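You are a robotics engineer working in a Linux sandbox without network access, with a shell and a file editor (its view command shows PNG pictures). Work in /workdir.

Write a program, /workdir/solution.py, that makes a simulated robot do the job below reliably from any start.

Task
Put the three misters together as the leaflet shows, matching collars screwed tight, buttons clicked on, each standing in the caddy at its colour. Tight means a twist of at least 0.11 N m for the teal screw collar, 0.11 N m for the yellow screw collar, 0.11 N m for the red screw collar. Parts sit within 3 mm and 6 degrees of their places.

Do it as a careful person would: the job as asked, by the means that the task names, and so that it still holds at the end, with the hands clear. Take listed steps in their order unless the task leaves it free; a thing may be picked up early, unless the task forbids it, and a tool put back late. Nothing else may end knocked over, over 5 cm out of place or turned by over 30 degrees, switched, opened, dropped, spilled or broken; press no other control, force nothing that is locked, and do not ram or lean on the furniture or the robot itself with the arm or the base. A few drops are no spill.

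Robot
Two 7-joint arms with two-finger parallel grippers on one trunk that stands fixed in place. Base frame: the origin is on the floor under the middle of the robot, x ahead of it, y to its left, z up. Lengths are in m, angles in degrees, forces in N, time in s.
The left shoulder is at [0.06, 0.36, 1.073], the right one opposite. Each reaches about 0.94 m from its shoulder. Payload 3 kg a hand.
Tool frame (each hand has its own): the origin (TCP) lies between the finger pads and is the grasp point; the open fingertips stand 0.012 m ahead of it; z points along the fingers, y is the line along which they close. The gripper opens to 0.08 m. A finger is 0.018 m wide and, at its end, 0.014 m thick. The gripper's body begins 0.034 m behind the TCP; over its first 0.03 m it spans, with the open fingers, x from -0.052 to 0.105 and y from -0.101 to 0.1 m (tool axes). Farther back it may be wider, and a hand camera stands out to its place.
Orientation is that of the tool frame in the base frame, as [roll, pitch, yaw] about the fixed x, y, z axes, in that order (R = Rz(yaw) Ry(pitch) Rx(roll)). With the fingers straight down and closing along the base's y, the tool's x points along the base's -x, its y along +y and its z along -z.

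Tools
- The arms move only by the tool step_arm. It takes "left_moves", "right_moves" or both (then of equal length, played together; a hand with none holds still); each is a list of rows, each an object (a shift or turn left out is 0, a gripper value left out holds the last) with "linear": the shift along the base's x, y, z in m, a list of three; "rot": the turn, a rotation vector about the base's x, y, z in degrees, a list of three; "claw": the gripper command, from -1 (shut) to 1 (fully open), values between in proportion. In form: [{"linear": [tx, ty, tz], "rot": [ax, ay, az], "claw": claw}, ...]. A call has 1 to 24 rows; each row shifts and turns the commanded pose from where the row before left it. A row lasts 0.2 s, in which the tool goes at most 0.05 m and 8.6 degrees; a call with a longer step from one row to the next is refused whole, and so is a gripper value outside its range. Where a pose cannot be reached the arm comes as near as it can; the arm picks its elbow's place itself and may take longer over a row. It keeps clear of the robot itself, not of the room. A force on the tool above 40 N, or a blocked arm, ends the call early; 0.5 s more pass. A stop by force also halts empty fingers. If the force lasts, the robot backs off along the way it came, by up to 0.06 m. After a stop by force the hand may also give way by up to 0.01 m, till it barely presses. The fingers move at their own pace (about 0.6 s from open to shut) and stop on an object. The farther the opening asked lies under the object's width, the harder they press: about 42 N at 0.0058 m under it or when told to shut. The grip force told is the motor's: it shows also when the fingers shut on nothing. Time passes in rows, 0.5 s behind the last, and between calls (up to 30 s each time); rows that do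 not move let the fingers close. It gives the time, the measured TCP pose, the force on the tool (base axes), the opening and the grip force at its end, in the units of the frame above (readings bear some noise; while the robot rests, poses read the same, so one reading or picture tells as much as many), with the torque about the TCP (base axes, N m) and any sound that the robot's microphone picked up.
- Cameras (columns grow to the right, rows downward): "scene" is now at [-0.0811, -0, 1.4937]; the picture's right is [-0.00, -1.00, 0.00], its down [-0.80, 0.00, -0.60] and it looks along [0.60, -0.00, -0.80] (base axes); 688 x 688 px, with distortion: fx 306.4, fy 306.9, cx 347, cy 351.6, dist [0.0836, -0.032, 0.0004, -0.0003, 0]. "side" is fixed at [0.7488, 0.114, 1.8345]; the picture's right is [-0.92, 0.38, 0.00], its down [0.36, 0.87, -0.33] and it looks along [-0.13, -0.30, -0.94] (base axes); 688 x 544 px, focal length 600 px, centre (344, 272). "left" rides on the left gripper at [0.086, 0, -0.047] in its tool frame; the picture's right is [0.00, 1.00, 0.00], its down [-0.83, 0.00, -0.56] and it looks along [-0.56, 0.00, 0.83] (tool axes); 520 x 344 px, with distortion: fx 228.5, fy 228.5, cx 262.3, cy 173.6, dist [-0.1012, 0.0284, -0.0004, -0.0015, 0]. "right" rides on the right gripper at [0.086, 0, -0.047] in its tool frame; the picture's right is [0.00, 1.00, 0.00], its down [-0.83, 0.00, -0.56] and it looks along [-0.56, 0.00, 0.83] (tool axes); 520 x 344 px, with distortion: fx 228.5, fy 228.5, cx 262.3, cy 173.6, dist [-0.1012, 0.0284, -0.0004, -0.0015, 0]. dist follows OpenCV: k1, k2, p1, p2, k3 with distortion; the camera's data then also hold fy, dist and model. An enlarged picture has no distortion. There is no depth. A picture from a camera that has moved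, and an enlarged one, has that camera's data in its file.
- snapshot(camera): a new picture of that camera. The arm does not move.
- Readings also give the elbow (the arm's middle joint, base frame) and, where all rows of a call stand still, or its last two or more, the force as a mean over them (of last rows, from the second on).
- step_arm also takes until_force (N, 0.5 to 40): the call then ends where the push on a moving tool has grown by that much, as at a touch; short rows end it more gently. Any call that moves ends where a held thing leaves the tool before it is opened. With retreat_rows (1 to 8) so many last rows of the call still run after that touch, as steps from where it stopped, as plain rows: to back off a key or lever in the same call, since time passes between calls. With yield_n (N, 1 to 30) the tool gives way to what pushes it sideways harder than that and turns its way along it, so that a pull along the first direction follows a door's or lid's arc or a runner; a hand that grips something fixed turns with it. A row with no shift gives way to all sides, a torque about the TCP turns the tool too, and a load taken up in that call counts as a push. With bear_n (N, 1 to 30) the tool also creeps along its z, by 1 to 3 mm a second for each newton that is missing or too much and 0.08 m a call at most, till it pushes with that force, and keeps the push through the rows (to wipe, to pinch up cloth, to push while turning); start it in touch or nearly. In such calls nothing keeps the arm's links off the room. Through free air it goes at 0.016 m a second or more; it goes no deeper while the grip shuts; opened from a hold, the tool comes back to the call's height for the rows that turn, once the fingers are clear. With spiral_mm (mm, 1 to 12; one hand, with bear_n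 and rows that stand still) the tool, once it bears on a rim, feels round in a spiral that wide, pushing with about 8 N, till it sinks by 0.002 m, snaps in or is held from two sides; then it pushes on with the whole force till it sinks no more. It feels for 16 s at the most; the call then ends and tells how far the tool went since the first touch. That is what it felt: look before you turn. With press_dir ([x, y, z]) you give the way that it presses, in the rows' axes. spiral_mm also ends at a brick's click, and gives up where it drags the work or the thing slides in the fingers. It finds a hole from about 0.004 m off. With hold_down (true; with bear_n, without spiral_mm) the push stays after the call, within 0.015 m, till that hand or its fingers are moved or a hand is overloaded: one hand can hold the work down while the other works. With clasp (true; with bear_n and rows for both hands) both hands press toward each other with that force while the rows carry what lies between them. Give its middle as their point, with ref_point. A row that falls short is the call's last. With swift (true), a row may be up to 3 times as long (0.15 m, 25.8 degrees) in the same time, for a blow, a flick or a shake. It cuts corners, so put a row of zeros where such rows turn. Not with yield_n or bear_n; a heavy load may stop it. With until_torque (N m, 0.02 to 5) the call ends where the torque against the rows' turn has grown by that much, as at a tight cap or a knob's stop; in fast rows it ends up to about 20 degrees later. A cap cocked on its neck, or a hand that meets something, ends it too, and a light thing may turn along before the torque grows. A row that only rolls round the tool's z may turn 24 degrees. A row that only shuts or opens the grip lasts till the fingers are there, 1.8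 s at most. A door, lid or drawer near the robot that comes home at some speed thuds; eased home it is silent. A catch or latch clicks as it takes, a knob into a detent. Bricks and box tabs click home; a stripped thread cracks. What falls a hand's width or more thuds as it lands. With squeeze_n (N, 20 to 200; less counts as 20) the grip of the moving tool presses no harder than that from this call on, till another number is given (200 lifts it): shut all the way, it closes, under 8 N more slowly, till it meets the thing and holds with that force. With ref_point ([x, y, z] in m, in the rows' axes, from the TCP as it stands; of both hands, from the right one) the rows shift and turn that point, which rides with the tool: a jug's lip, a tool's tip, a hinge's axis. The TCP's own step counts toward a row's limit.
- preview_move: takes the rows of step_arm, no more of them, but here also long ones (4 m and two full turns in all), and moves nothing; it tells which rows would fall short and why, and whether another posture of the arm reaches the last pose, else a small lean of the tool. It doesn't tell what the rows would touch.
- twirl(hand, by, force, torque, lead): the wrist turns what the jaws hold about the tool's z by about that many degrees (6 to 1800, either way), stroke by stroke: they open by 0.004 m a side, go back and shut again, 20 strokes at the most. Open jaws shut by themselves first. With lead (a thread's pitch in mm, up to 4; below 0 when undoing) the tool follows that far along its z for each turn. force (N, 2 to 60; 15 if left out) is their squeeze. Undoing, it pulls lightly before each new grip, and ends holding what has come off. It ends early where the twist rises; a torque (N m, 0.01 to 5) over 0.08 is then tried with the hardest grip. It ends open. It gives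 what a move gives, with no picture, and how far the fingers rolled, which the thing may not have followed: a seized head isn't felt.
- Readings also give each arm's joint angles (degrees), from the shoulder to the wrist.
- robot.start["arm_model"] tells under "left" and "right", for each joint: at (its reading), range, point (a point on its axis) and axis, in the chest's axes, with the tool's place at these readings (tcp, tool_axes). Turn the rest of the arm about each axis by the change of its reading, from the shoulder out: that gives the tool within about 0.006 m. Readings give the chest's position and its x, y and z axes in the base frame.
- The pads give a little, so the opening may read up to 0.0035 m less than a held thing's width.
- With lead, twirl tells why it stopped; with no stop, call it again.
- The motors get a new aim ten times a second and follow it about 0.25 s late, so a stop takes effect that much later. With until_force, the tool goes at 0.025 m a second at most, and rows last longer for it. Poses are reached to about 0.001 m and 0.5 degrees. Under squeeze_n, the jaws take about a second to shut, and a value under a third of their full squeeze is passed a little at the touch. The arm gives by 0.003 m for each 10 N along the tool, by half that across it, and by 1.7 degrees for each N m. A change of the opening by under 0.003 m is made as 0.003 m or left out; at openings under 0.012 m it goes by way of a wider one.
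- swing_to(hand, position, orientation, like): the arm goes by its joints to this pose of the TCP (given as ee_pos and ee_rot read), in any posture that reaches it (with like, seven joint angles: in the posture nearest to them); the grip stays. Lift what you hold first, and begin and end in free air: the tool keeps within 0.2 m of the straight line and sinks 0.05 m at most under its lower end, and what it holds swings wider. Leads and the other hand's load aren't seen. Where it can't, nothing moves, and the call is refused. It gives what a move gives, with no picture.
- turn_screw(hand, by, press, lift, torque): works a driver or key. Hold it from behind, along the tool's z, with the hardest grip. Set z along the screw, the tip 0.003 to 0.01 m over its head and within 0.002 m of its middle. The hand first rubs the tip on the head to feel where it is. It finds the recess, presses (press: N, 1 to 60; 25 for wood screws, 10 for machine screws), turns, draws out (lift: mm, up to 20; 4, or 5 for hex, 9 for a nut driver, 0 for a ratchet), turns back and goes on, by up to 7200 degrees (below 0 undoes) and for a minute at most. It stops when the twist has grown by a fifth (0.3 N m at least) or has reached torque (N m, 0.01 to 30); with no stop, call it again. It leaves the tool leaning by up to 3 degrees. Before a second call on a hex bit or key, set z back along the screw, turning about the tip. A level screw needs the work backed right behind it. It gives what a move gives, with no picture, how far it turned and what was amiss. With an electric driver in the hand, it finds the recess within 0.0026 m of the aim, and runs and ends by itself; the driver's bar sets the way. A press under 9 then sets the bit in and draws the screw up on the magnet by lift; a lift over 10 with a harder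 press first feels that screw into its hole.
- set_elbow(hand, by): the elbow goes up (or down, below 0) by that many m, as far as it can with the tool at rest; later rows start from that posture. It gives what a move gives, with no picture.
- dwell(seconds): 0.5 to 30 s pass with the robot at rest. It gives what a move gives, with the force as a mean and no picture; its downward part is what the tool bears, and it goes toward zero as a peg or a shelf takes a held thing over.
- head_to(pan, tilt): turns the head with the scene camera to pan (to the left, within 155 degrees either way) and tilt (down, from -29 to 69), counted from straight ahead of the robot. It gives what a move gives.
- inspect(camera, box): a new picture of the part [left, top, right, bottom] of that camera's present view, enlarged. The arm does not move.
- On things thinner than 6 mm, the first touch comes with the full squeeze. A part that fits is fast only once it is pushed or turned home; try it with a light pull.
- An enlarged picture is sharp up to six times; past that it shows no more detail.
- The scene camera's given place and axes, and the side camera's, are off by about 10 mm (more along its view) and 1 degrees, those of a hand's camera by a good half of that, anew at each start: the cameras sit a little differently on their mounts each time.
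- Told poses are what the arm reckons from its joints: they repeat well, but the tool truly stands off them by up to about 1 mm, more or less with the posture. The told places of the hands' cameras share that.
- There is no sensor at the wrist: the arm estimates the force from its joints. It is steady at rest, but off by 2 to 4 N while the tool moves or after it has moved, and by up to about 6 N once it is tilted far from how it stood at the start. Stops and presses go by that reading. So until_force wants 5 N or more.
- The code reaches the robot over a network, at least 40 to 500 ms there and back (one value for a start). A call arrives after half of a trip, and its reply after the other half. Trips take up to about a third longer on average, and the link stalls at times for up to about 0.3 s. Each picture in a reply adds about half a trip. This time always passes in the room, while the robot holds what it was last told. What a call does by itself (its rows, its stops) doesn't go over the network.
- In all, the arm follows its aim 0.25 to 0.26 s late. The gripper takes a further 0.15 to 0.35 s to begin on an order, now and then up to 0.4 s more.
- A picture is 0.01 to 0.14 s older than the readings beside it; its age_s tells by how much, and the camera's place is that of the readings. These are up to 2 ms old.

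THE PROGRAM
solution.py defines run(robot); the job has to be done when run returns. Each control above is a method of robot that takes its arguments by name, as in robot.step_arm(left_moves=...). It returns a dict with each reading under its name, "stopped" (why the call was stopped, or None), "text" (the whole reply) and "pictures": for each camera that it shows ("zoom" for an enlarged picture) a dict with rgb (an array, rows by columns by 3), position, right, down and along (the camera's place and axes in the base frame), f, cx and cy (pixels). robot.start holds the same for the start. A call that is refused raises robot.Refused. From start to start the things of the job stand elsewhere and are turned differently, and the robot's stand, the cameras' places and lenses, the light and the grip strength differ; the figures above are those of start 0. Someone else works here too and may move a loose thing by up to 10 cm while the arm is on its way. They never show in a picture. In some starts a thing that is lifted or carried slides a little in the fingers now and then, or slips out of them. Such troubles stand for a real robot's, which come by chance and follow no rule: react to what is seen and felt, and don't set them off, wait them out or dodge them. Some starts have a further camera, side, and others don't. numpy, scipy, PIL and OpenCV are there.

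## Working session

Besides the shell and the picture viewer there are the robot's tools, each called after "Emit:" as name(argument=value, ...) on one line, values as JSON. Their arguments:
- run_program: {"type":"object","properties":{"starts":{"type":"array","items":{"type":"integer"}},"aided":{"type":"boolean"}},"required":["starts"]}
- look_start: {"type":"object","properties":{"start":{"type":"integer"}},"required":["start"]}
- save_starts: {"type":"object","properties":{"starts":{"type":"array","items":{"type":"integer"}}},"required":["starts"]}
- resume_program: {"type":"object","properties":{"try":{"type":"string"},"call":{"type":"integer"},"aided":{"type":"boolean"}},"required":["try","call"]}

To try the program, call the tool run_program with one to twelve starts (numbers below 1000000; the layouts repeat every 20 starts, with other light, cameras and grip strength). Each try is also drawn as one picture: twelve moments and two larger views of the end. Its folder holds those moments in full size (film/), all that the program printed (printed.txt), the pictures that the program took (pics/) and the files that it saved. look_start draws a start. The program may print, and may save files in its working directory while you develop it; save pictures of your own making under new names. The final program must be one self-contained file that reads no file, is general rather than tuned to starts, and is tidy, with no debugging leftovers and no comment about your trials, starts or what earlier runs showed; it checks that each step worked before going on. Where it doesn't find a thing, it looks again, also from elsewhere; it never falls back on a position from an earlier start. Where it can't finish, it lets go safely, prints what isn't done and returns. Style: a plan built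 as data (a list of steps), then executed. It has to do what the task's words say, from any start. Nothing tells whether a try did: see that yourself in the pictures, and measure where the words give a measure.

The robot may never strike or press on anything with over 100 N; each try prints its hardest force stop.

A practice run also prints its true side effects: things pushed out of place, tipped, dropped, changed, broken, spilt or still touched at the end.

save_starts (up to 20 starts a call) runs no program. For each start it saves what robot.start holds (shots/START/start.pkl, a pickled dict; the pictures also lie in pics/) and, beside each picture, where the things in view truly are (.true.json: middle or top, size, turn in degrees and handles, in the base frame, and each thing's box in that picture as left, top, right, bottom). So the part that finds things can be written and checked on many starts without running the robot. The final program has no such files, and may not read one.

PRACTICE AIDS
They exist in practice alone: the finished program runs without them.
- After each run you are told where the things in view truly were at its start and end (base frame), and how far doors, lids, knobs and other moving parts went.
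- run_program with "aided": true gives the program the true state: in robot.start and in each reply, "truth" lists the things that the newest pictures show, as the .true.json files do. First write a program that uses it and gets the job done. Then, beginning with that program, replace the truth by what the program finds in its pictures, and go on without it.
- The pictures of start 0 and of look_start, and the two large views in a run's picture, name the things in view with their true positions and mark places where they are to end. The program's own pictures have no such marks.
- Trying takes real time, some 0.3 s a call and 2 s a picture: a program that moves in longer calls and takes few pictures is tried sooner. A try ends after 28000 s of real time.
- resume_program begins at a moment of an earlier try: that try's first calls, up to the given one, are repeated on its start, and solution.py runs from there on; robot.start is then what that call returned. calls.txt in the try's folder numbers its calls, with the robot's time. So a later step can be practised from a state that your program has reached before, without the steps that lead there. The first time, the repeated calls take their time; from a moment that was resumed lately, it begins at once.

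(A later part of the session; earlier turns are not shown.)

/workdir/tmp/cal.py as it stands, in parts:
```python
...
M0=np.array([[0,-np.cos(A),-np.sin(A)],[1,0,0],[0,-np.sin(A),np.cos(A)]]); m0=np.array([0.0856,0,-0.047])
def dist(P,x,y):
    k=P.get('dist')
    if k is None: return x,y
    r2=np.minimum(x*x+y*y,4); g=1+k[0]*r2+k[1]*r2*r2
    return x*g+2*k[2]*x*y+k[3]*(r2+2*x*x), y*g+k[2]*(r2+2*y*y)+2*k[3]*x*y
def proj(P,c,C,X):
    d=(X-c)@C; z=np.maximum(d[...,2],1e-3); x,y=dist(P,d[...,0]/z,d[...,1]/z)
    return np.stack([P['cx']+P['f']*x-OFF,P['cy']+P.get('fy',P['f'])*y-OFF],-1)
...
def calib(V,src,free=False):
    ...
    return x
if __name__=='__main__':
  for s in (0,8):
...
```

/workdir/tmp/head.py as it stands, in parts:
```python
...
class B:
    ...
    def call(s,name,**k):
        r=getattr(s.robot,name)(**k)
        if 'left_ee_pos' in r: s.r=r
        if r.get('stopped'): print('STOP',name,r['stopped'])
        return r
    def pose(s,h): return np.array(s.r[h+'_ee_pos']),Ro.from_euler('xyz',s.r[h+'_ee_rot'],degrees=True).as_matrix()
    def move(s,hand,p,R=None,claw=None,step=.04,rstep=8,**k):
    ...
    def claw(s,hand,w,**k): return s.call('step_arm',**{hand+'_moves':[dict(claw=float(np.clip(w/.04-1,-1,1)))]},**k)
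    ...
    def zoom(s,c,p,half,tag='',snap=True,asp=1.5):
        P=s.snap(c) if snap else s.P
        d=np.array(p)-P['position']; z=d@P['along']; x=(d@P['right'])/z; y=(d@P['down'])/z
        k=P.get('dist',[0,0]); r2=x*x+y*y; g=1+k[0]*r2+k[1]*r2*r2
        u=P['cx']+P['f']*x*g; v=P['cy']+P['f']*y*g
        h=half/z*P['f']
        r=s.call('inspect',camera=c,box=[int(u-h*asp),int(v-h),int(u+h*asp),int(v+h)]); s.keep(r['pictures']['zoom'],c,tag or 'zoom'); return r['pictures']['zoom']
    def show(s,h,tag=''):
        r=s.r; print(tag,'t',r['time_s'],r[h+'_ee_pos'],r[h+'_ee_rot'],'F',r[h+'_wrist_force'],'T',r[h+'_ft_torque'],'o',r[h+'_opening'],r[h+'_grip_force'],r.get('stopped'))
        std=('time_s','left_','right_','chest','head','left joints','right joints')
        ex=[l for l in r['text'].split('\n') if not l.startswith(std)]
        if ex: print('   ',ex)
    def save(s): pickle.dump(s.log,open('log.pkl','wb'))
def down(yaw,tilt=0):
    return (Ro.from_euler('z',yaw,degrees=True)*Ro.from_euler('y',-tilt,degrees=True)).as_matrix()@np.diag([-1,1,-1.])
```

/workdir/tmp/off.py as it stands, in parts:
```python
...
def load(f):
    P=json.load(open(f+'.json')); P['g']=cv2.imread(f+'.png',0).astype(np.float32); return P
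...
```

Emit:
run_program(starts=[0], aided=true)

```text
start 0: the program ran to its end; ended at 151 s after 136 calls; force stops 0; side effects: none; picture: runs/006_start0/film.png
truly, at the start (base frame, m): wooden caddy middle [0.599, 0.058, 0.816], turned -54.0 degrees; teal mister bottle middle [0.613, -0.099, 0.849], turned 159.0 degrees; spray pump middle [0.456, 0.138, 0.867], turned -45.0 degrees; yellow mister bottle middle [0.708, -0.079, 0.849], turned 116.0 degrees; spray pump middle [0.488, 0.17, 0.867], turned -45.0 degrees; red mister bottle middle [0.639, -0.196, 0.849], turned 98.0 degrees; spray pump middle [0.52, 0.202, 0.867], turned -45.0 degrees; teal screw collar middle [0.762, -0.031, 0.808], turned -20.0 degrees; spray button middle [0.521, -0.072, 0.807], turned -177.0 degrees; yellow screw collar middle [0.728, -0.299, 0.808], turned -101.0 degrees; spray button middle [0.444, 0.037, 0.807], turned 100.0 degrees; red screw collar middle [0.81, -0.081, 0.808], turned -57.0 degrees; spray button middle [0.582, -0.047, 0.807], turned -78.0 degrees; drying stand middle [0.488, 0.17, 0.85], turned 45.0 degrees; pail's wire loop middle [0.645, 0.352, 0.898], turned to -0.0 degrees (shut 0.0, open 85.0); wide wash brush middle [0.672, 0.467, 0.901], turned -55.0 degrees
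truly, at the end (base frame, m): wooden caddy middle [0.599, 0.058, 0.816], turned -54.0 degrees; teal mister bottle middle [0.613, -0.099, 0.849], turned 159.0 degrees; spray pump middle [0.456, 0.138, 0.867], turned -45.0 degrees; yellow mister bottle middle [0.708, -0.079, 0.849], turned 116.0 degrees; spray pump middle [0.488, 0.17, 0.867], turned -45.0 degrees; red mister bottle middle [0.639, -0.196, 0.849], turned 98.0 degrees; spray pump middle [0.52, 0.202, 0.867], turned -45.0 degrees; teal screw collar middle [0.762, -0.031, 0.808], turned -20.0 degrees; spray button middle [0.521, -0.072, 0.807], turned -177.0 degrees; yellow screw collar middle [0.728, -0.299, 0.808], turned -101.0 degrees; spray button middle [0.444, 0.037, 0.807], turned 100.0 degrees; red screw collar middle [0.81, -0.081, 0.808], turned -57.0 degrees; spray button middle [0.582, -0.047, 0.807], turned -78.0 degrees; drying stand middle [0.488, 0.17, 0.85], turned 45.0 degrees; pail's wire loop middle [0.645, 0.352, 0.898], turned to -0.0 degrees (shut 0.0, open 85.0); mister leaflet middle [0.934, -0.308, 0.933], turned -45.0 degrees
truly, parts that move: pail's wire loop turns from 0 (shut) to 85 (open) degrees: -0 at the start, -0 to -0 on the way, -0 at the end
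0 [0.6, -0.0993, 1.0] [179.9, -0.1, -160.0] [0.6001, -0.0993, 1.0002] [179.9, -0.1, -160.0] [-0.9, -0.1, 1.0]
0.0003 [0.6001, -0.0993, 1.0002] [179.9, -0.1, -160.0] [0.6001, -0.0993, 1.0002] [179.9, -0.1, -160.0] [-0.8, -0.1, 1.0]
0.0003 [0.6008, -0.0993, 1.0009] [179.9, -0.1, -160.1] [0.6008, -0.0991, 1.0011] [179.9, -0.1, -160.0] [-1.0, -1.0, 1.3]
0.0003 [0.6008, -0.0991, 1.001] [179.9, -0.1, -160.0] [0.6008, -0.0991, 1.001] [179.9, -0.1, -160.0] [-1.0, -1.1, 1.1]
0.0003 [0.6018, -0.0982, 1.0011] [179.9, -0.1, -160.0] [0.6018, -0.0982, 1.0011] [179.9, -0.1, -160.0] [-0.6, -1.6, 1.0]
-0.0003 [0.6018, -0.0982, 1.0011] [179.9, -0.1, -160.0] [0.6018, -0.0982, 1.0011] [179.9, -0.1, -160.0] [-0.3, -1.5, 0.8]
-0.0003 [0.601, -0.0991, 1.001] [179.9, -0.1, -160.0] [0.6011, -0.099, 1.001] [179.9, -0.1, -160.0] [-0.1, -0.5, 0.5]
-0.0003 [0.6011, -0.099, 1.001] [179.9, -0.1, -160.0] [0.6011, -0.099, 1.001] [179.9, -0.1, -160.0] [-0.3, -0.7, 0.5]
-0.0003 [0.5998, -0.0994, 0.9996] [179.9, -0.1, -160.0] [0.6002, -0.0995, 1.0001] [179.9, -0.1, -160.0] [-0.5, -0.3, 0.0]
0.001 [0.6013, -0.0982, 1.0015] [179.9, -0.1, -160.0] [0.6012, -0.0983, 1.0014] [179.9, -0.1, -160.0] [0.0, -0.8, -0.3]
-0.001 [0.6001, -0.0991, 1.0] [179.9, -0.1, -160.0] [0.6001, -0.0991, 1.0002] [179.9, -0.1, -160.0] [1.5, 0.1, -0.1]
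0 [0.6001, -0.099, 1.0002] [179.9, -0.1, -160.0] [0.6001, -0.0991, 1.0002] [179.9, -0.1, -160.0] [1.7, 0.2, 0.0]
0 [0.6001, -0.099, 1.0002] [179.9, -0.1, -160.0] [0.6001, -0.099, 1.0002] [179.9, -0.1, -160.0] [1.7, 0.3, -0.3]
```

```bash
cd /workdir; cat > tmp/m2.py <<'E'
import pickle,sys,numpy as np,cv2
sys.path.insert(0,'tmp')
from cal import *
L=pickle.load(open('runs/006_start0/log.pkl','rb'))
x=calib([P for P in L if P['tag']=='survey'],'tcp'); np.save('tmp/x0.npy',x)
S=[P for P in L if P['tag']=='off'][0]
for Z in [P for P in L if P['tag']=='offz']:
    out=[]
    for offs,offz in [(0,0),(.5,.5),(0,.5)]:
        zg=cv2.cvtColor(Z['rgb'],cv2.COLOR_RGB2GRAY).astype('f4');sg=cv2.cvtColor(S['rgb'],cv2.COLOR_RGB2GRAY).astype('f4')
        h,w=zg.shape; u,v=np.meshgrid(np.arange(w),np.arange(h))
        a=(u+offz-Z['cx'])/Z['f']; y=(v+offz-Z['cy'])/Z['f']
        a,y=dist(S,a,y); m=cv2.remap(sg,(S['cx']+S['f']*a-offs).astype('f4'),(S['cy']+S['fy']*y-offs).astype('f4'),cv2.INTER_LANCZOS4)
        k=Z['f']/S['f']
        W=np.eye(2,3,dtype='f4'); cc,W=cv2.findTransformECC(cv2.GaussianBlur(zg,(0,0),k*.6),m,W,cv2.MOTION_AFFINE)
        out.append((W@[w/2,h/2,1]-[w/2,h/2])/k)
    print('k %.2f'%k,np.round(out,2).tolist(),Z['f'],Z['cx'],Z['cy'],zg.shape)
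ims=[cv2.resize(P['rgb'][::-1,::-1,::-1],(468,312)) for P in L if P['tag'] in('caddy','pump','bottle','neck','button','collar')]
cv2.imwrite('tmp/a.png',np.vstack([np.hstack(ims[i:i+3]) for i in range(0,18,3)]))
E
python3 tmp/m2.py
```

```text
tcp False mount [ 0.22  2.94  6.97  0.01 -0.04 -0.  ] n 1329 259 31 med 0.127 zt [803.67 804.48 829.97] zf 20.5
k 2.65 [[-0.33, -0.26], [0.03, 0.09], [-0.52, -0.45]] 604.8 466.2 409.1 (347, 520)
k 2.63 [[-0.26, -0.39], [0.07, -0.06], [-0.45, -0.57]] 602.0 64.9 408.8 (347, 520)
k 2.81 [[-0.3, -0.11], [0.03, 0.21], [-0.48, -0.28]] 642.8 266.2 125.2 (347, 520)
k 4.00 [[-0.31, -0.34], [0.08, 0.08], [-0.44, -0.46]] 915.1 268.6 -268.5 (347, 520)
```

View /workdir/tmp/a.png

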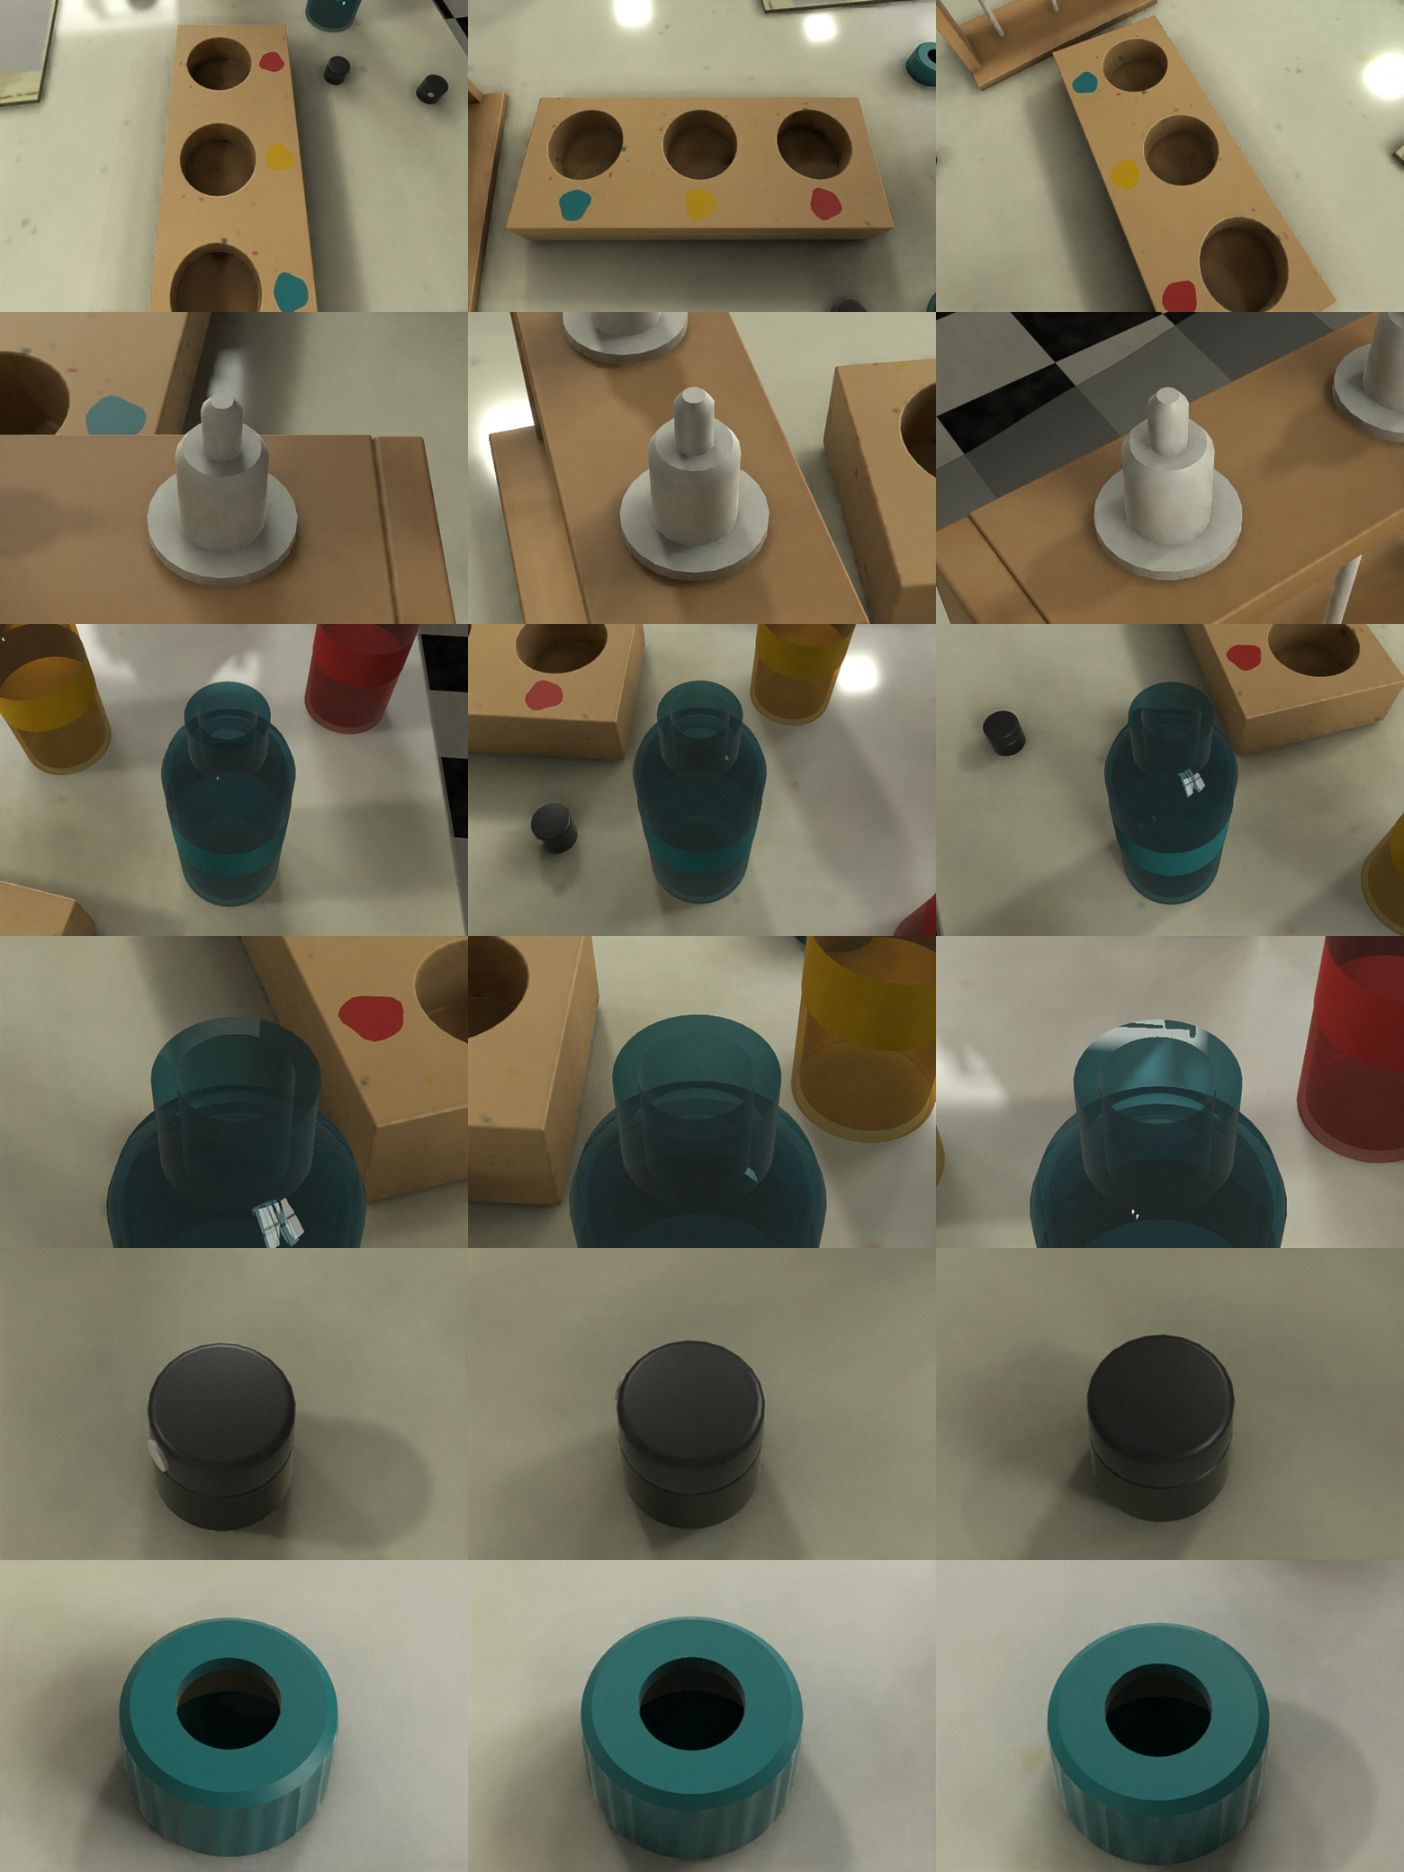

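```bash
cd /workdir; sed -i 's/^OFF=0.0/OFF=0.5/' tmp/cal.py; cat > tmp/dim.py <<'E'
import pickle,sys,numpy as np,cv2
sys.path.insert(0,'tmp')
from cal import *
from scipy.ndimage import map_coordinates
L=pickle.load(open('runs/006_start0/log.pkl','rb'))
x=calib([P for P in L if P['tag']=='survey'],'tcp')
def cam(P):
    p,R=P['right_']; return p+R@(m0+M0@x[:3]*1e-3), R@M0@Ro.from_rotvec(x[3:6],degrees=True).as_matrix()
def edges(P,uv,n,W):
    im=cv2.GaussianBlur(P['rgb'].astype('f4'),(0,0),.8)
    s=np.arange(-W,W+.1,.5); q=uv[:,None]+s[None,:,None]*n[:,None]
    v=cv2.remap(im,q[...,0].astype('f4'),q[...,1].astype('f4'),cv2.INTER_CUBIC,borderMode=cv2.BORDER_REPLICATE)
    g=np.linalg.norm(v[:,2:]-v[:,:-2],axis=2); i=np.clip(g.argmax(1),1,g.shape[1]-2); k=np.arange(len(g))
    a,b,c=g[k,i-1],g[k,i],g[k,i+1]
    return s[1:-1][i]+.5*np.clip(.5*(a-c)/np.minimum(a-2*b+c,-1e-6),-1,1),b
def fit(tag,c,circs,draw=None):
    V=[P for P in L if P['tag']==tag]
    th=np.r_[c,np.array([[r,z] for r,z,_,_ in circs]).ravel()]*1.0
    def pts(th,P):
        cc,C=cam(P); az=np.arctan2(c[1]/1e3-cc[1],c[0]/1e3-cc[0]); out=[]
        for j,(_,_,a0,a1) in enumerate(circs):
            r,z=th[2+2*j:4+2*j]; a=az+np.radians(np.linspace(a0,a1,60))
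            f=lambda a:proj(P,cc,C,np.stack([th[0]+r*np.cos(a),th[1]+r*np.sin(a),z+0*a],-1)/1e3)
            u=f(a); t=f(a+.01)-u; t/=np.linalg.norm(t,axis=1,keepdims=True); out.append(np.c_[u,t[:,1],-t[:,0]])
        return np.vstack(out)
    for W in (12,8,5,3,2,2):
        T=[]
        for P in V:
            q=pts(th,P); d,g=edges(P,q[:,:2],q[:,2:],W); T.append((q[:,:2]+d[:,None]*q[:,2:],q[:,2:],g>3))
        f=lambda th:np.concatenate([((pts(th,P)[:,:2]-t)*n).sum(1)*ok for P,(t,n,ok) in zip(V,T)])
        th=least_squares(f,th,loss='cauchy',f_scale=max(.5,W/4)).x
    print(tag,th[:2],th[2:].reshape(-1,2).tolist() and np.round(th[2:].reshape(-1,2),2).tolist(),'res %.2f'%np.median(np.abs(f(th))))
    ims=[]
    for P in V:
        im=P['rgb'][:,:,::-1].copy()
        for u in pts(th,P): cv2.circle(im,(int(round(u[0])),int(round(u[1]))),0,(255,0,255),-1)
        ims.append(im[::-1,::-1])
    return th,np.hstack(ims)
if __name__=='__main__':
    a=np.radians(-54);u=np.array([np.cos(a),np.sin(a)]);v=np.array([-u[1],u[0]]);o=[]
    H=[fit('caddy',np.array([599,58])+u*s+v*9,[(21,832,0,360)])[0] for s in (-62,0,62)]
    print([np.linalg.norm(H[i][:2]-H[i+1][:2]) for i in (0,1)],(H[1][:2]-[599,58])@v,(H[1][:2]-[599,58])@u)
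    o.append(fit('collar',[762,-31],[(6.7,817,0,360),(14.5,815.7,-85,85),(14.5,800,110,250)])[1])
    o.append(fit('button',[521,-72],[(8,814.4,-85,85),(8,800,110,250)])[1])
    o.append(fit('pump',[456,138],[(10.5,900,110,250),(10.5,901.5,45,100),(10.5,901.5,260,315),(1.3,924,-90,90),(6,914,40,85),(6,914,-85,-40)])[1])
    o.append(fit('neck',[613,-99],[(11.5,899,-85,85),(8,899,-70,70)])[1])
    o.append(fit('bottle',[613,-99],[(11.5,899,-85,85),(20,800,120,240)])[1])
    cv2.imwrite('tmp/a.png',np.vstack(o))
E
python3 tmp/dim.py
```

```text
tcp False mount [-0.    2.55  7.01  0.08 -0.13  0.03] n 1327 259 30 med 0.107 zt [803.6  804.81 829.53] zf 21.2
caddy [565.7  115.87] [[21.26, 829.16]] res 0.11
caddy [604.56  62.91] [[21.29, 829.03]] res 0.14
caddy [643.52   9.92] [[21.31, 828.86]] res 0.19
[np.float64(65.68929484499068), np.float64(65.7715749614197)] 7.386106734255519 -0.7031903773155415
collar [761.68 -30.67] [[7.05, 814.3], [14.72, 812.73], [14.68, 796.89]] res 0.48
button [520.14 -71.99] [[7.95, 812.55], [8.02, 797.81]] res 0.30
pump [455.65 137.98] [[10.81, 900.29], [10.78, 900.04], [10.44, 900.11], [1.57, 922.16], [6.23, 912.78], [5.82, 912.92]] res 0.32
neck [612.89 -98.91] [[11.07, 897.63], [7.77, 897.58]] res 0.15
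bottle [612.74 -98.84] [[11.05, 897.26], [20.12, 798.37]] res 0.10
```

```bash
cd /workdir; cat >> tmp/head.py <<'E'
def fine(b,h,p,R=None,tol=.00025,n=5):
    if R is None: R=b.pose(h)[1]
    for i in range(n):
        b.move(h,p,R); e=b.pose(h)[0]-p
        if np.linalg.norm(e[:2])<tol: break
    print('  fine',i,np.round(e*1e3,1))
def lower(b,h,dz,step=.002,**k):
    n=int(np.ceil(abs(dz)/step)); assert n<=24
    r=b.call('step_arm',**{h+'_moves':[dict(linear=[0,0,-dz/n])]*n},**k); b.show(h,'lower'); return r
def truth(r,keys):
    for t in r.get('truth') or []:
        if any(k in t['name'] for k in keys): print('    T',t['name'],t['centre'],t.get('yaw'),t.get('tilt'),t.get('foot_top_z'),{k:v for k,v in t.items() if k not in('name','centre','yaw','tilt','foot_top_z','size','box')})
E
cat tmp/head.py > solution.py; cat >> solution.py <<'E'
def run(robot):
    b=B(robot); h='right'; H=np.array([.5657,.11587])
    b.move('left',[0.56,0.33,1.10],down(-60,0))
    b.move('left',[0.62,0.36,1.06],down(-100,20))
    def watch(z,half,keys):
        b.zoom('left',[*H,z],half,'watch'); truth(b.r,keys)
    def pick(c,z,R,w,up):
        b.move(h,[*c,1.0],R,claw=w/.04-1); b.move(h,[*c,z+.02],R); fine(b,h,np.r_[c,z],R)
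        b.claw(h,0,squeeze_n=20); b.show(h,'grip'); b.zoom(h,[*c,z-.005],.03,'held'); b.move(h,[*c,up],R,step=.02); b.show(h,'lifted')
    R=down(36)
    pick([.6128,-.0989],.898,R,.045,.98)
    b.move(h,[*H,.98],R); b.move(h,[*H,.94],R); fine(b,h,np.r_[H,.935],R); watch(.87,.06,['teal mister'])
    lower(b,h,.04,until_force=6); b.claw(h,.045); b.move(h,[*H,1.0],R); watch(.87,.06,['teal mister'])
    pick([.45565,.13798],.915,down(45),.03,1.03)
    R=down(45)
    b.move(h,[*H,1.03],R); fine(b,h,np.r_[H,1.015],R); watch(.93,.06,['pump'])
    b.move(h,[*H,.95],R,step=.01); fine(b,h,np.r_[H,.945],R)
    lower(b,h,.03,until_force=6); b.claw(h,.03); b.move(h,[*H,1.0],R); watch(.91,.03,['pump','teal mister'])
    b.zoom(h,[*H,.91],.025,'own')
    R=down(45)
    pick([.76168,-.03067],.814,down(-45),.05,1.0)
    b.move(h,[*H,1.0],R); b.move(h,[*H,.955],R); fine(b,h,np.r_[H,.95],R); watch(.92,.03,['teal']); b.zoom(h,[*H,.93],.03,'own')
    lower(b,h,.045,until_force=6); watch(.91,.03,['teal','pump'])
    b.save()
E
```

```text
(no output)
```

Emit:
run_program(starts=[0], aided=true)

```text
start 0: the program crashed; ended at 13 s after 10 calls; force stops 0; side effects: ms teal is still touched; picture: runs/007_start0/film.png
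truly, at the start (base frame, m): wooden caddy middle [0.599, 0.058, 0.816], turned -54.0 degrees; teal mister bottle middle [0.613, -0.099, 0.849], turned 159.0 degrees; spray pump middle [0.456, 0.138, 0.867], turned -45.0 degrees; yellow mister bottle middle [0.708, -0.079, 0.849], turned 116.0 degrees; spray pump middle [0.488, 0.17, 0.867], turned -45.0 degrees; red mister bottle middle [0.639, -0.196, 0.849], turned 98.0 degrees; spray pump middle [0.52, 0.202, 0.867], turned -45.0 degrees; teal screw collar middle [0.762, -0.031, 0.808], turned -20.0 degrees; spray button middle [0.521, -0.072, 0.807], turned -177.0 degrees; yellow screw collar middle [0.728, -0.299, 0.808], turned -101.0 degrees; spray button middle [0.444, 0.037, 0.807], turned 100.0 degrees; red screw collar middle [0.81, -0.081, 0.808], turned -57.0 degrees; spray button middle [0.582, -0.047, 0.807], turned -78.0 degrees; drying stand middle [0.488, 0.17, 0.85], turned 45.0 degrees; pail's wire loop middle [0.645, 0.352, 0.898], turned to -0.0 degrees (shut 0.0, open 85.0); wide wash brush middle [0.672, 0.467, 0.901], turned -55.0 degrees
truly, at the end (base frame, m): wooden caddy middle [0.599, 0.058, 0.816], turned -54.0 degrees; teal mister bottle middle [0.613, -0.099, 0.85], turned 159.0 degrees; spray pump middle [0.456, 0.138, 0.867], turned -45.0 degrees; yellow mister bottle middle [0.708, -0.079, 0.849], turned 116.0 degrees; spray pump middle [0.488, 0.17, 0.867], turned -45.0 degrees; red mister bottle middle [0.639, -0.196, 0.849], turned 98.0 degrees; spray pump middle [0.52, 0.202, 0.867], turned -45.0 degrees; teal screw collar middle [0.762, -0.031, 0.808], turned -20.0 degrees; spray button middle [0.521, -0.072, 0.807], turned -177.0 degrees; yellow screw collar middle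 [0.728, -0.299, 0.808], turned -101.0 degrees; spray button middle [0.444, 0.037, 0.807], turned 100.0 degrees; red screw collar middle [0.81, -0.081, 0.808], turned -57.0 degrees; spray button middle [0.582, -0.047, 0.807], turned -78.0 degrees; pail's wire loop middle [0.645, 0.352, 0.898], turned to -0.0 degrees (shut 0.0, open 85.0); wide wash brush middle [0.672, 0.467, 0.901], turned -55.0 degrees; black flat brush middle [0.691, 0.481, 0.902], turned -48.0 degrees
truly, parts that move: pail's wire loop turns from 0 (shut) to 85 (open) degrees: -0 at the start, -0 to -0 on the way, -0 at the end
  fine 2 [-0.1  0.2  0.2]
grip t 12.9 [0.6127, -0.0994, 0.8978] [179.9, 0.0, -143.7] F [0.9, 0.5, 0.6] T [0.02, 0.1, -0.34] o 0.0213 20.6 None
Traceback (most recent call last):
  File "solution.py", line 67, in run
    pick([.6128,-.0989],.898,R,.045,.98)
    ~~~~^^^^^^^^^^^^^^^^^^^^^^^^^^^^^^^^
  File "solution.py", line 65, in pick
    b.claw(h,0,squeeze_n=20); b.show(h,'grip'); b.zoom(h,[*c,z-.005],.03,'held'); b.move(h,[*c,up],R,step=.02); b.show(h,'lifted')
                                                ~~~~~~^^^^^^^^^^^^^^^^^^^^^^^^^^
  File "solution.py", line 36, in zoom
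    r=s.call('inspect',camera=c,box=[int(u-h*asp),int(v-h),int(u+h*asp),int(v+h)]); s.keep(r['pictures']['zoom'],c,tag or 'zoom'); return r['pictures']['zoom']
  File "solution.py", line 7, in call
    r=getattr(s.robot,name)(**k)
Refused: 349 is not a number from 0 to 344
```

```bash
cd /workdir; for f in tmp/head.py solution.py; do python3 - $f <<'E'
import sys
s=open(sys.argv[1]).read()
s=s.replace("        h=half/z*P['f']\n","        h=half/z*P['f']; H_,W_=P['rgb'].shape[:2]; h=min(h,H_/2-1); u=np.clip(u,h*asp,W_-h*asp); v=np.clip(v,h,H_-h)\n")
open(sys.argv[1],'w').write(s)
E
done
```

```text
(no output)
```

Emit:
run_program(starts=[0], aided=true)

```text
start 0: the program ran to its end; ended at 90 s after 79 calls; force stops 6, the hardest at 53 N; side effects: ms pump0 is still touched; picture: runs/008_start0/film.png
truly, at the start (base frame, m): wooden caddy middle [0.599, 0.058, 0.816], turned -54.0 degrees; teal mister bottle middle [0.613, -0.099, 0.849], turned 159.0 degrees; spray pump middle [0.456, 0.138, 0.867], turned -45.0 degrees; yellow mister bottle middle [0.708, -0.079, 0.849], turned 116.0 degrees; spray pump middle [0.488, 0.17, 0.867], turned -45.0 degrees; red mister bottle middle [0.639, -0.196, 0.849], turned 98.0 degrees; spray pump middle [0.52, 0.202, 0.867], turned -45.0 degrees; teal screw collar middle [0.762, -0.031, 0.808], turned -20.0 degrees; spray button middle [0.521, -0.072, 0.807], turned -177.0 degrees; yellow screw collar middle [0.728, -0.299, 0.808], turned -101.0 degrees; spray button middle [0.444, 0.037, 0.807], turned 100.0 degrees; red screw collar middle [0.81, -0.081, 0.808], turned -57.0 degrees; spray button middle [0.582, -0.047, 0.807], turned -78.0 degrees; drying stand middle [0.488, 0.17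, 0.85], turned 45.0 degrees; pail's wire loop middle [0.645, 0.352, 0.898], turned to -0.0 degrees (shut 0.0, open 85.0); wide wash brush middle [0.672, 0.467, 0.901], turned -55.0 degrees
truly, at the end (base frame, m): wooden caddy middle [0.599, 0.058, 0.816], turned -54.0 degrees; teal mister bottle middle [0.566, 0.116, 0.857], turned 158.0 degrees; spray pump middle [0.567, 0.116, 0.874], turned -45.0 degrees; yellow mister bottle middle [0.708, -0.079, 0.849], turned 116.0 degrees; spray pump middle [0.488, 0.17, 0.867], turned -45.0 degrees; red mister bottle middle [0.639, -0.196, 0.849], turned 98.0 degrees; spray pump middle [0.52, 0.202, 0.867], turned -45.0 degrees; teal screw collar middle [0.762, -0.031, 0.808], turned -20.0 degrees; spray button middle [0.521, -0.072, 0.807], turned -177.0 degrees; yellow screw collar middle [0.728, -0.299, 0.808], turned -101.0 degrees; spray button middle [0.444, 0.037, 0.807], turned 100.0 degrees; red screw collar middle [0.81, -0.081, 0.808], turned -57.0 degrees; spray button middle [0.582, -0.047, 0.807], turned -78.0 degrees; drying stand middle [0.488, 0.17, 0.85], turned 45.0 degrees; pail's wire loop middle [0.645, 0.352, 0.898], turned to -0.0 degrees (shut 0.0, open 85.0); wide wash brush middle [0.672, 0.467, 0.901], turned -55.0 degrees
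truly, parts that move: pail's wire loop turns from 0 (shut) to 85 (open) degrees: -0 at the start, -0 to -0 on the way, -0 at the end
ol passed its limit at 40 N (the readings are from after the stop); the commanded pose is now the measured one
STOP step_arm stopped in row 2 (right hand): the force on the tool passed its limit at 42 N (the readings are from after the stop); the commanded pose is now the measured one
STOP step_arm stopped in row 2 (right hand): the force on the tool passed its limit at 53 N (the readings are from after the stop); the commanded pose is now the measured one
STOP step_arm stopped in row 2 (right hand): the force on the tool passed its limit at 45 N (the readings are from after the stop); the commanded pose is now the measured one
STOP step_arm stopped in row 2 (right hand): the force on the tool passed its limit at 53 N (the readings are from after the stop); the commanded pose is now the measured one
STOP step_arm stopped in row 2 (right hand): the force on the tool passed its limit at 51 N (the readings are from after the stop); the commanded pose is now the measured one
  fine 4 [ 5.4  3.4 48.6]
grip t 75.2 [0.7678, -0.0276, 0.8629] [-178.8, 1.0, 134.6] F [0.2, -0.6, 2.1] T [0.08, 0.02, -0.23] o 0.0 21.8 None
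    ['stops so far: 6, the hardest at 53 N']
lifted t 78.0 [0.7618, -0.0299, 0.9989] [179.6, 0.3, 135.2] F [-0.7, 0.1, 0.7] T [0.03, -0.13, -0.2] o 0.0 21.6 None
    ['stops so far: 6, the hardest at 53 N']
  fine 3 [ 0.1 -0.1  0.3]
    T teal mister bottle [0.566, 0.116, 0.857] 158.0 0 [0.808, 0.907] {}
    T teal screw collar [0.762, -0.031, 0.808] -20.0 0 [0.8, 0.817] {}
STOP step_arm stopped in row 7 (right hand): the force on the tool changed by as much as was asked; the commanded pose now lies on the row's line, as far along as the tool got
lower t 88.9 [0.5654, 0.1163, 0.9423] [-179.9, 0.0, -134.8] F [0.3, -1.4, 2.0] T [0.29, 0.01, -0.31] o 0.0 21.6 stopped in row 7 (right hand): the force on the tool changed by as much as was asked; the commanded pose now lies on the row's line, as far along as the tool got
    ['stops so far: 6, the hardest at 53 N', "stopped in row 7 (right hand): the force on the tool changed by as much as was asked; the commanded pose now lies on the row's line, as far along as the tool got"]
    T teal mister bottle [0.566, 0.116, 0.857] 158.0 0 [0.808, 0.907] {}
    T spray pump [0.567, 0.116, 0.874] -45.0 0 [0.817, 0.931] {}
    T spray pump [0.488, 0.17, 0.867] -45.0 0 [0.81, 0.924] {}
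    T spray pump [0.52, 0.202, 0.867] -45.0 0 [0.81, 0.924] {}
    T teal screw collar [0.762, -0.031, 0.808] -20.0 0 [0.8, 0.817] {}
```

```bash
cd /workdir; head -c 3500 runs/008_start0/printed.txt | cut -c1-190 | grep -v STOP; sed -n 44,58p runs/008_start0/calls.txt; cat > tmp/showlog.py <<'E'
import pickle,sys,cv2,numpy as np
L=pickle.load(open(sys.argv[1]+'/log.pkl','rb')); tags=sys.argv[2].split(','); cols=int(sys.argv[3]) if len(sys.argv)>3 else 3
sc=float(sys.argv[4]) if len(sys.argv)>4 else .9
ims=[]
for P in L:
    if any(P['tag'].startswith(t) for t in tags):
        im=cv2.resize(P['rgb'][::-1,::-1,::-1],(int(520*sc),int(346*sc))); cv2.putText(im,P['tag'],(4,16),0,.5,(255,0,255)); ims.append(im)
while len(ims)%cols: ims.append(ims[0]*0)
cv2.imwrite('tmp/a.png',np.vstack([np.hstack(ims[i:i+cols]) for i in range(0,len(ims),cols)]))
E
python3 tmp/showlog.py runs/008_start0 watch,held,own 4 0.8
```

```text
  fine 2 [-0.1  0.2  0.2]
grip t 12.9 [0.6127, -0.0994, 0.8978] [179.9, 0.0, -143.7] F [0.9, 0.5, 0.6] T [0.02, 0.1, -0.34] o 0.0213 20.6 None
lifted t 15.1 [0.6128, -0.099, 0.9793] [179.9, 0.0, -144.2] F [0.3, -1.1, -0.1] T [0.07, -0.04, -0.09] o 0.0213 20.7 None
  fine 4 [-0.5  0.4  0.1]
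    T teal mister bottle [0.566, 0.116, 0.887] 158.0 0 [0.837, 0.937] {}
lower t 27.4 [0.5656, 0.1161, 0.9057] [180.0, -0.1, -144.3] F [-0.7, -1.0, 0.8] T [0.22, -0.16, -0.2] o 0.0213 19.9 stopped in row 18 (right hand): the force on the tool changed by as much a
    ["stopped in row 18 (right hand): the force on the tool changed by as much as was asked; the commanded pose now lies on the row's line, as far along as the tool got"]
    T teal mister bottle [0.566, 0.116, 0.857] 158.0 0 [0.808, 0.907] {}
  fine 4 [-0.5 -0.3 -0.4]
grip t 40.3 [0.4556, 0.1379, 0.9148] [179.8, 0.1, -135.0] F [0.1, -2.0, 0.8] T [0.24, -0.09, -0.18] o 0.011 20.1 None
lifted t 42.9 [0.4554, 0.1382, 1.0299] [-179.8, -0.1, -135.1] F [0.3, -0.7, -1.3] T [0.15, -0.04, -0.22] o 0.011 19.7 None
  fine 2 [ 0.2 -0.1  0. ]
    T spray pump [0.566, 0.116, 0.967] -45.0 0 [0.91, 1.024] {}
    T spray pump [0.488, 0.17, 0.867] -45.0 0 [0.81, 0.924] {}
    T spray pump [0.52, 0.202, 0.867] -45.0 0 [0.81, 0.924] {}
  fine 4 [ 0.1 -0.6  0.2]
lower t 57.6 [0.566, 0.1159, 0.9215] [-179.9, 0.0, -135.1] F [1.0, -0.8, 0.8] T [0.11, 0.02, -0.12] o 0.011 19.8 stopped in row 15 (right hand): the force on the tool changed by as much as w
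    ["stopped in row 15 (right hand): the force on the tool changed by as much as was asked; the commanded pose now lies on the row's line, as far along as the tool got"]
    T teal mister bottle [0.566, 0.116, 0.857] 158.0 0 [0.808, 0.907] {}
    T spray pump [0.566, 0.115, 0.874] -45.0 0 [0.817, 0.931] {}
    T spray pump [0.488, 0.17, 0.867] -45.0 0 [0.81, 0.924] {}
    T spray pump [0.52, 0.202, 0.867] -45.0 0 [0.81, 0.924] {}
44 50.3 s step_arm
45 51.2 s step_arm
46 52.1 s step_arm
47 53.0 s step_arm
48 53.9 s step_arm
49 57.6 s step_arm
50 58.7 s step_arm
51 59.8 s step_arm
52 60.0 s snapshot
53 60.3 s inspect
54 60.6 s snapshot
55 60.9 s inspect
56 64.0 s step_arm
57 65.8 s step_arm
58 67.0 s step_arm
```

View /workdir/tmp/a.png

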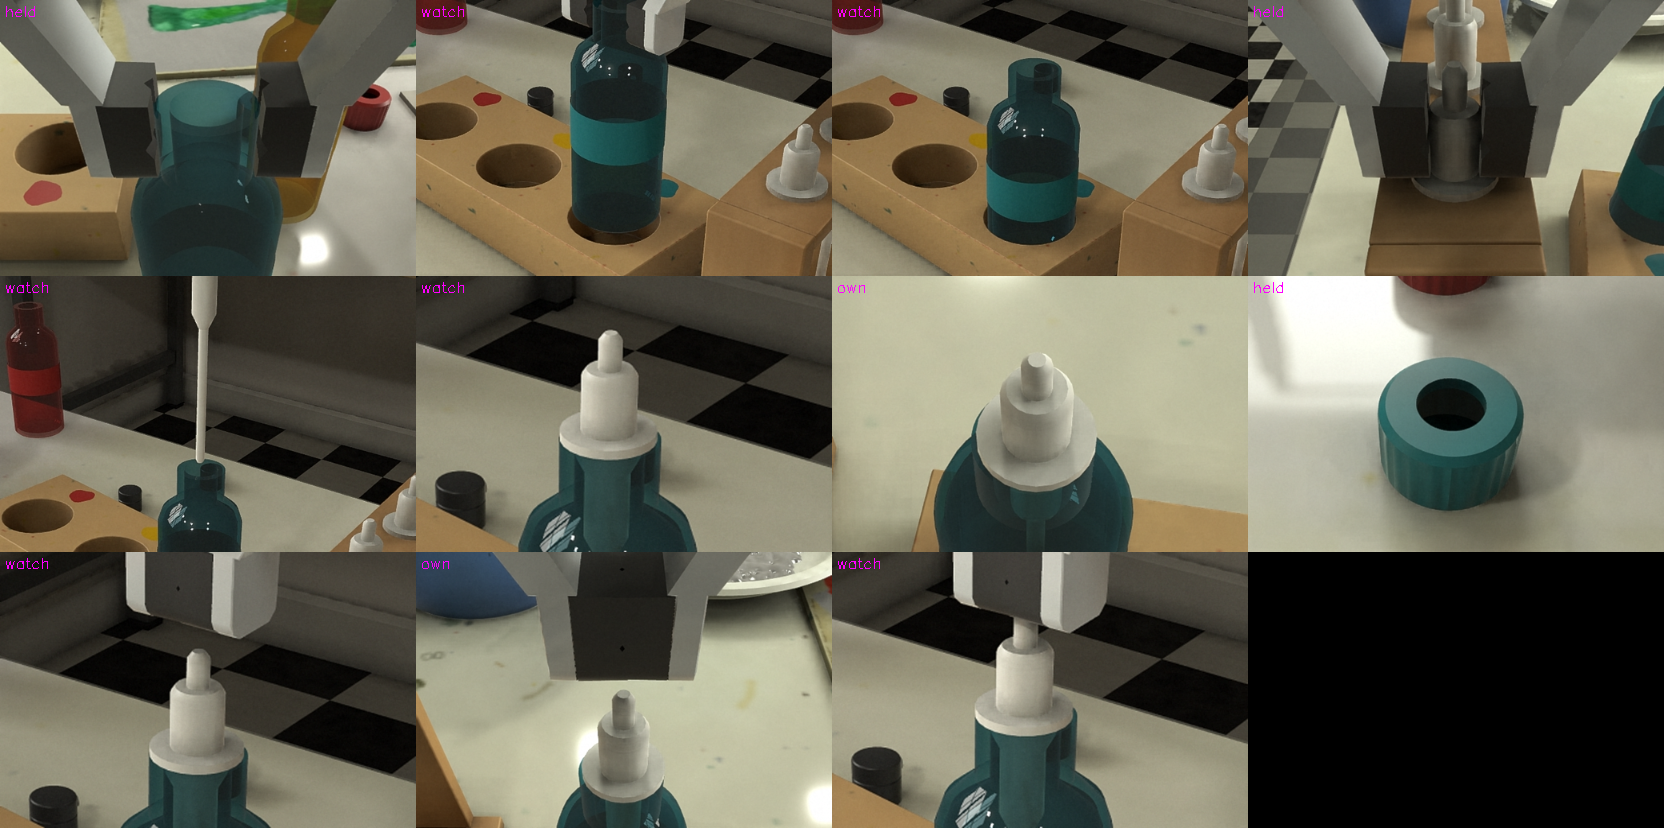

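```bash
cd /workdir; cat tmp/head.py > solution.py; cat >> solution.py <<'E'
def run(robot):
    b=B(robot); h='right'; H=np.array([.5657,.11587])
    def watch(z,half,keys):
        b.zoom('left',[*H,z],half,'watch'); truth(b.r,keys)
    def pick(c,z,R,w,up):
        b.move(h,[*c,1.0],R,claw=w/.04-1); b.move(h,[*c,z+.02],R); fine(b,h,np.r_[c,z],R)
        b.claw(h,0,squeeze_n=20); b.show(h,'grip'); b.move(h,[*c,up],R,step=.02)
    R=down(36)
    for c,G in (([.7078,-.079],[.60456,.06291]),([.6388,-.196],[.64352,.00992])):
        pick(c,.898,R,.045,1.03)
        b.move(h,[*G,1.03],R); b.move(h,[*G,.94],R); fine(b,h,np.r_[G,.935],R)
        lower(b,h,.04,until_force=6); b.claw(h,.045); b.move(h,[*G,1.0],R)
    pick([.76168,-.03067],.814,R,.05,1.0)
    b.zoom(h,b.pose(h)[0]-[0,0,.005],.025,'held')
    b.move(h,[*H,1.0],R); b.move(h,[*H,.955],R); fine(b,h,np.r_[H,.95],R); watch(.92,.03,['teal']); b.zoom(h,[*H,.93],.03,'own')
    lower(b,h,.045,until_force=6); watch(.91,.03,['teal','pump'])
    r=b.call('twirl',hand=h,by=180,force=15,lead=3); b.show(h,'twirl'); watch(.91,.03,['teal','pump'])
    r=b.call('twirl',hand=h,by=360,force=15,lead=3); b.show(h,'twirl'); watch(.91,.03,['teal','pump'])
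    b.save()
E
```

```text
(no output)
```

Emit:
resume_program(try="008_start0", call=55, aided=true)

```text
start 0: the program ran to its end; ended at 143 s after 65 calls; force stops 0; side effects: ms pump0 is still touched; picture: runs/009_start0/film.png
truly, at the start (base frame, m): wooden caddy middle [0.599, 0.058, 0.816], turned -54.0 degrees; teal mister bottle middle [0.613, -0.099, 0.849], turned 159.0 degrees; spray pump middle [0.456, 0.138, 0.867], turned -45.0 degrees; yellow mister bottle middle [0.708, -0.079, 0.849], turned 116.0 degrees; spray pump middle [0.488, 0.17, 0.867], turned -45.0 degrees; red mister bottle middle [0.639, -0.196, 0.849], turned 98.0 degrees; spray pump middle [0.52, 0.202, 0.867], turned -45.0 degrees; teal screw collar middle [0.762, -0.031, 0.808], turned -20.0 degrees; spray button middle [0.521, -0.072, 0.807], turned -177.0 degrees; yellow screw collar middle [0.728, -0.299, 0.808], turned -101.0 degrees; spray button middle [0.444, 0.037, 0.807], turned 100.0 degrees; red screw collar middle [0.81, -0.081, 0.808], turned -57.0 degrees; spray button middle [0.582, -0.047, 0.807], turned -78.0 degrees; drying stand middle [0.488, 0.17, 0.85], turned 45.0 degrees; pail's wire loop middle [0.645, 0.352, 0.898], turned to -0.0 degrees (shut 0.0, open 85.0); wide wash brush middle [0.672, 0.467, 0.901], turned -55.0 degrees
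truly, at the end (base frame, m): wooden caddy middle [0.599, 0.058, 0.816], turned -54.0 degrees; teal mister bottle middle [0.566, 0.115, 0.858], turned 158.0 degrees; spray pump middle [0.566, 0.115, 0.874], turned -45.0 degrees; yellow mister bottle middle [0.605, 0.063, 0.857], turned 115.0 degrees; spray pump middle [0.488, 0.17, 0.867], turned -45.0 degrees; red mister bottle middle [0.643, 0.01, 0.857], turned 98.0 degrees; spray pump middle [0.52, 0.202, 0.867], turned -45.0 degrees; teal screw collar middle [0.687, -0.088, 0.808], turned -18.0 degrees; spray button middle [0.521, -0.072, 0.807], turned -177.0 degrees; yellow screw collar middle [0.728, -0.299, 0.808], turned -101.0 degrees; spray button middle [0.444, 0.037, 0.807], turned 100.0 degrees; red screw collar middle [0.81, -0.081, 0.808], turned -57.0 degrees; spray button middle [0.582, -0.047, 0.807], turned -78.0 degrees; drying stand middle [0.488, 0.17, 0.85], turned 45.0 degrees; pail's wire loop middle [0.645, 0.352, 0.898], turned to -0.0 degrees (shut 0.0, open 85.0); wide wash brush middle [0.672, 0.467, 0.901], turned -55.0 degrees
truly, parts that move: pail's wire loop turns from 0 (shut) to 85 (open) degrees: -0 at the start, -0 to -0 on the way, -0 at the end
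-0.   0. ]
grip t 122.6 [0.7619, -0.0308, 0.8138] [180.0, -0.1, -143.8] F [0.3, -1.5, 0.7] T [0.19, 0.07, -0.26] o 0.0 17.9 None
  fine 4 [ 0.   0.4 -0.8]
    T teal mister bottle [0.566, 0.116, 0.857] 158.0 0 [0.808, 0.907] {}
    T teal screw collar [0.687, -0.088, 0.808] -18.0 0 [0.8, 0.817] {}
STOP step_arm stopped in row 8 (right hand): the force on the tool changed by as much as was asked; the commanded pose now lies on the row's line, as far along as the tool got
lower t 136.8 [0.5663, 0.1168, 0.9427] [-180.0, 0.1, -144.0] F [0.6, 0.0, 2.5] T [0.13, -0.11, -0.17] o 0.0 18.5 stopped in row 8 (right hand): the force on the tool changed by as much as was asked; the commanded pose now lies on the row's line, as far along as the tool got
    ["stopped in row 8 (right hand): the force on the tool changed by as much as was asked; the commanded pose now lies on the row's line, as far along as the tool got"]
    T teal mister bottle [0.566, 0.116, 0.858] 158.0 0 [0.808, 0.907] {}
    T spray pump [0.566, 0.115, 0.874] -45.0 0 [0.817, 0.931] {}
    T spray pump [0.488, 0.17, 0.867] -45.0 0 [0.81, 0.924] {}
    T spray pump [0.52, 0.202, 0.867] -45.0 0 [0.81, 0.924] {}
    T teal screw collar [0.687, -0.088, 0.808] -18.0 0 [0.8, 0.817] {}
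STOP twirl the jaws are shut, and hold nothing
twirl t 139.5 [0.5651, 0.1157, 0.9427] [-180.0, 0.1, -144.0] F [-0.2, -0.4, 1.5] T [0.25, -0.09, -0.11] o 0.0 18.6 the jaws are shut, and hold nothing
    ['fingers rolled: 0.0', 'strokes: 0', 'stopped: the jaws are shut, and hold nothing']
    T teal mister bottle [0.566, 0.115, 0.858] 158.0 1 [0.808, 0.908] {}
    T spray pump [0.566, 0.115, 0.874] -45.0 1 [0.817, 0.931] {}
    T spray pump [0.488, 0.17, 0.867] -45.0 0 [0.81, 0.924] {}
    T spray pump [0.52, 0.202, 0.867] -45.0 0 [0.81, 0.924] {}
    T teal screw collar [0.687, -0.088, 0.808] -18.0 0 [0.8, 0.817] {}
STOP twirl the jaws are shut, and hold nothing
twirl t 142.2 [0.5651, 0.1157, 0.9427] [-180.0, 0.1, -144.0] F [-0.1, -0.5, 1.5] T [0.27, -0.08, -0.1] o 0.0 18.5 the jaws are shut, and hold nothing
    ['fingers rolled: 0.0', 'strokes: 0', 'stopped: the jaws are shut, and hold nothing']
    T teal mister bottle [0.566, 0.115, 0.858] 158.0 1 [0.808, 0.908] {}
    T spray pump [0.566, 0.115, 0.874] -45.0 1 [0.817, 0.931] {}
    T spray pump [0.488, 0.17, 0.867] -45.0 0 [0.81, 0.924] {}
    T spray pump [0.52, 0.202, 0.867] -45.0 0 [0.81, 0.924] {}
    T teal screw collar [0.687, -0.088, 0.808] -18.0 0 [0.8, 0.817] {}
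```

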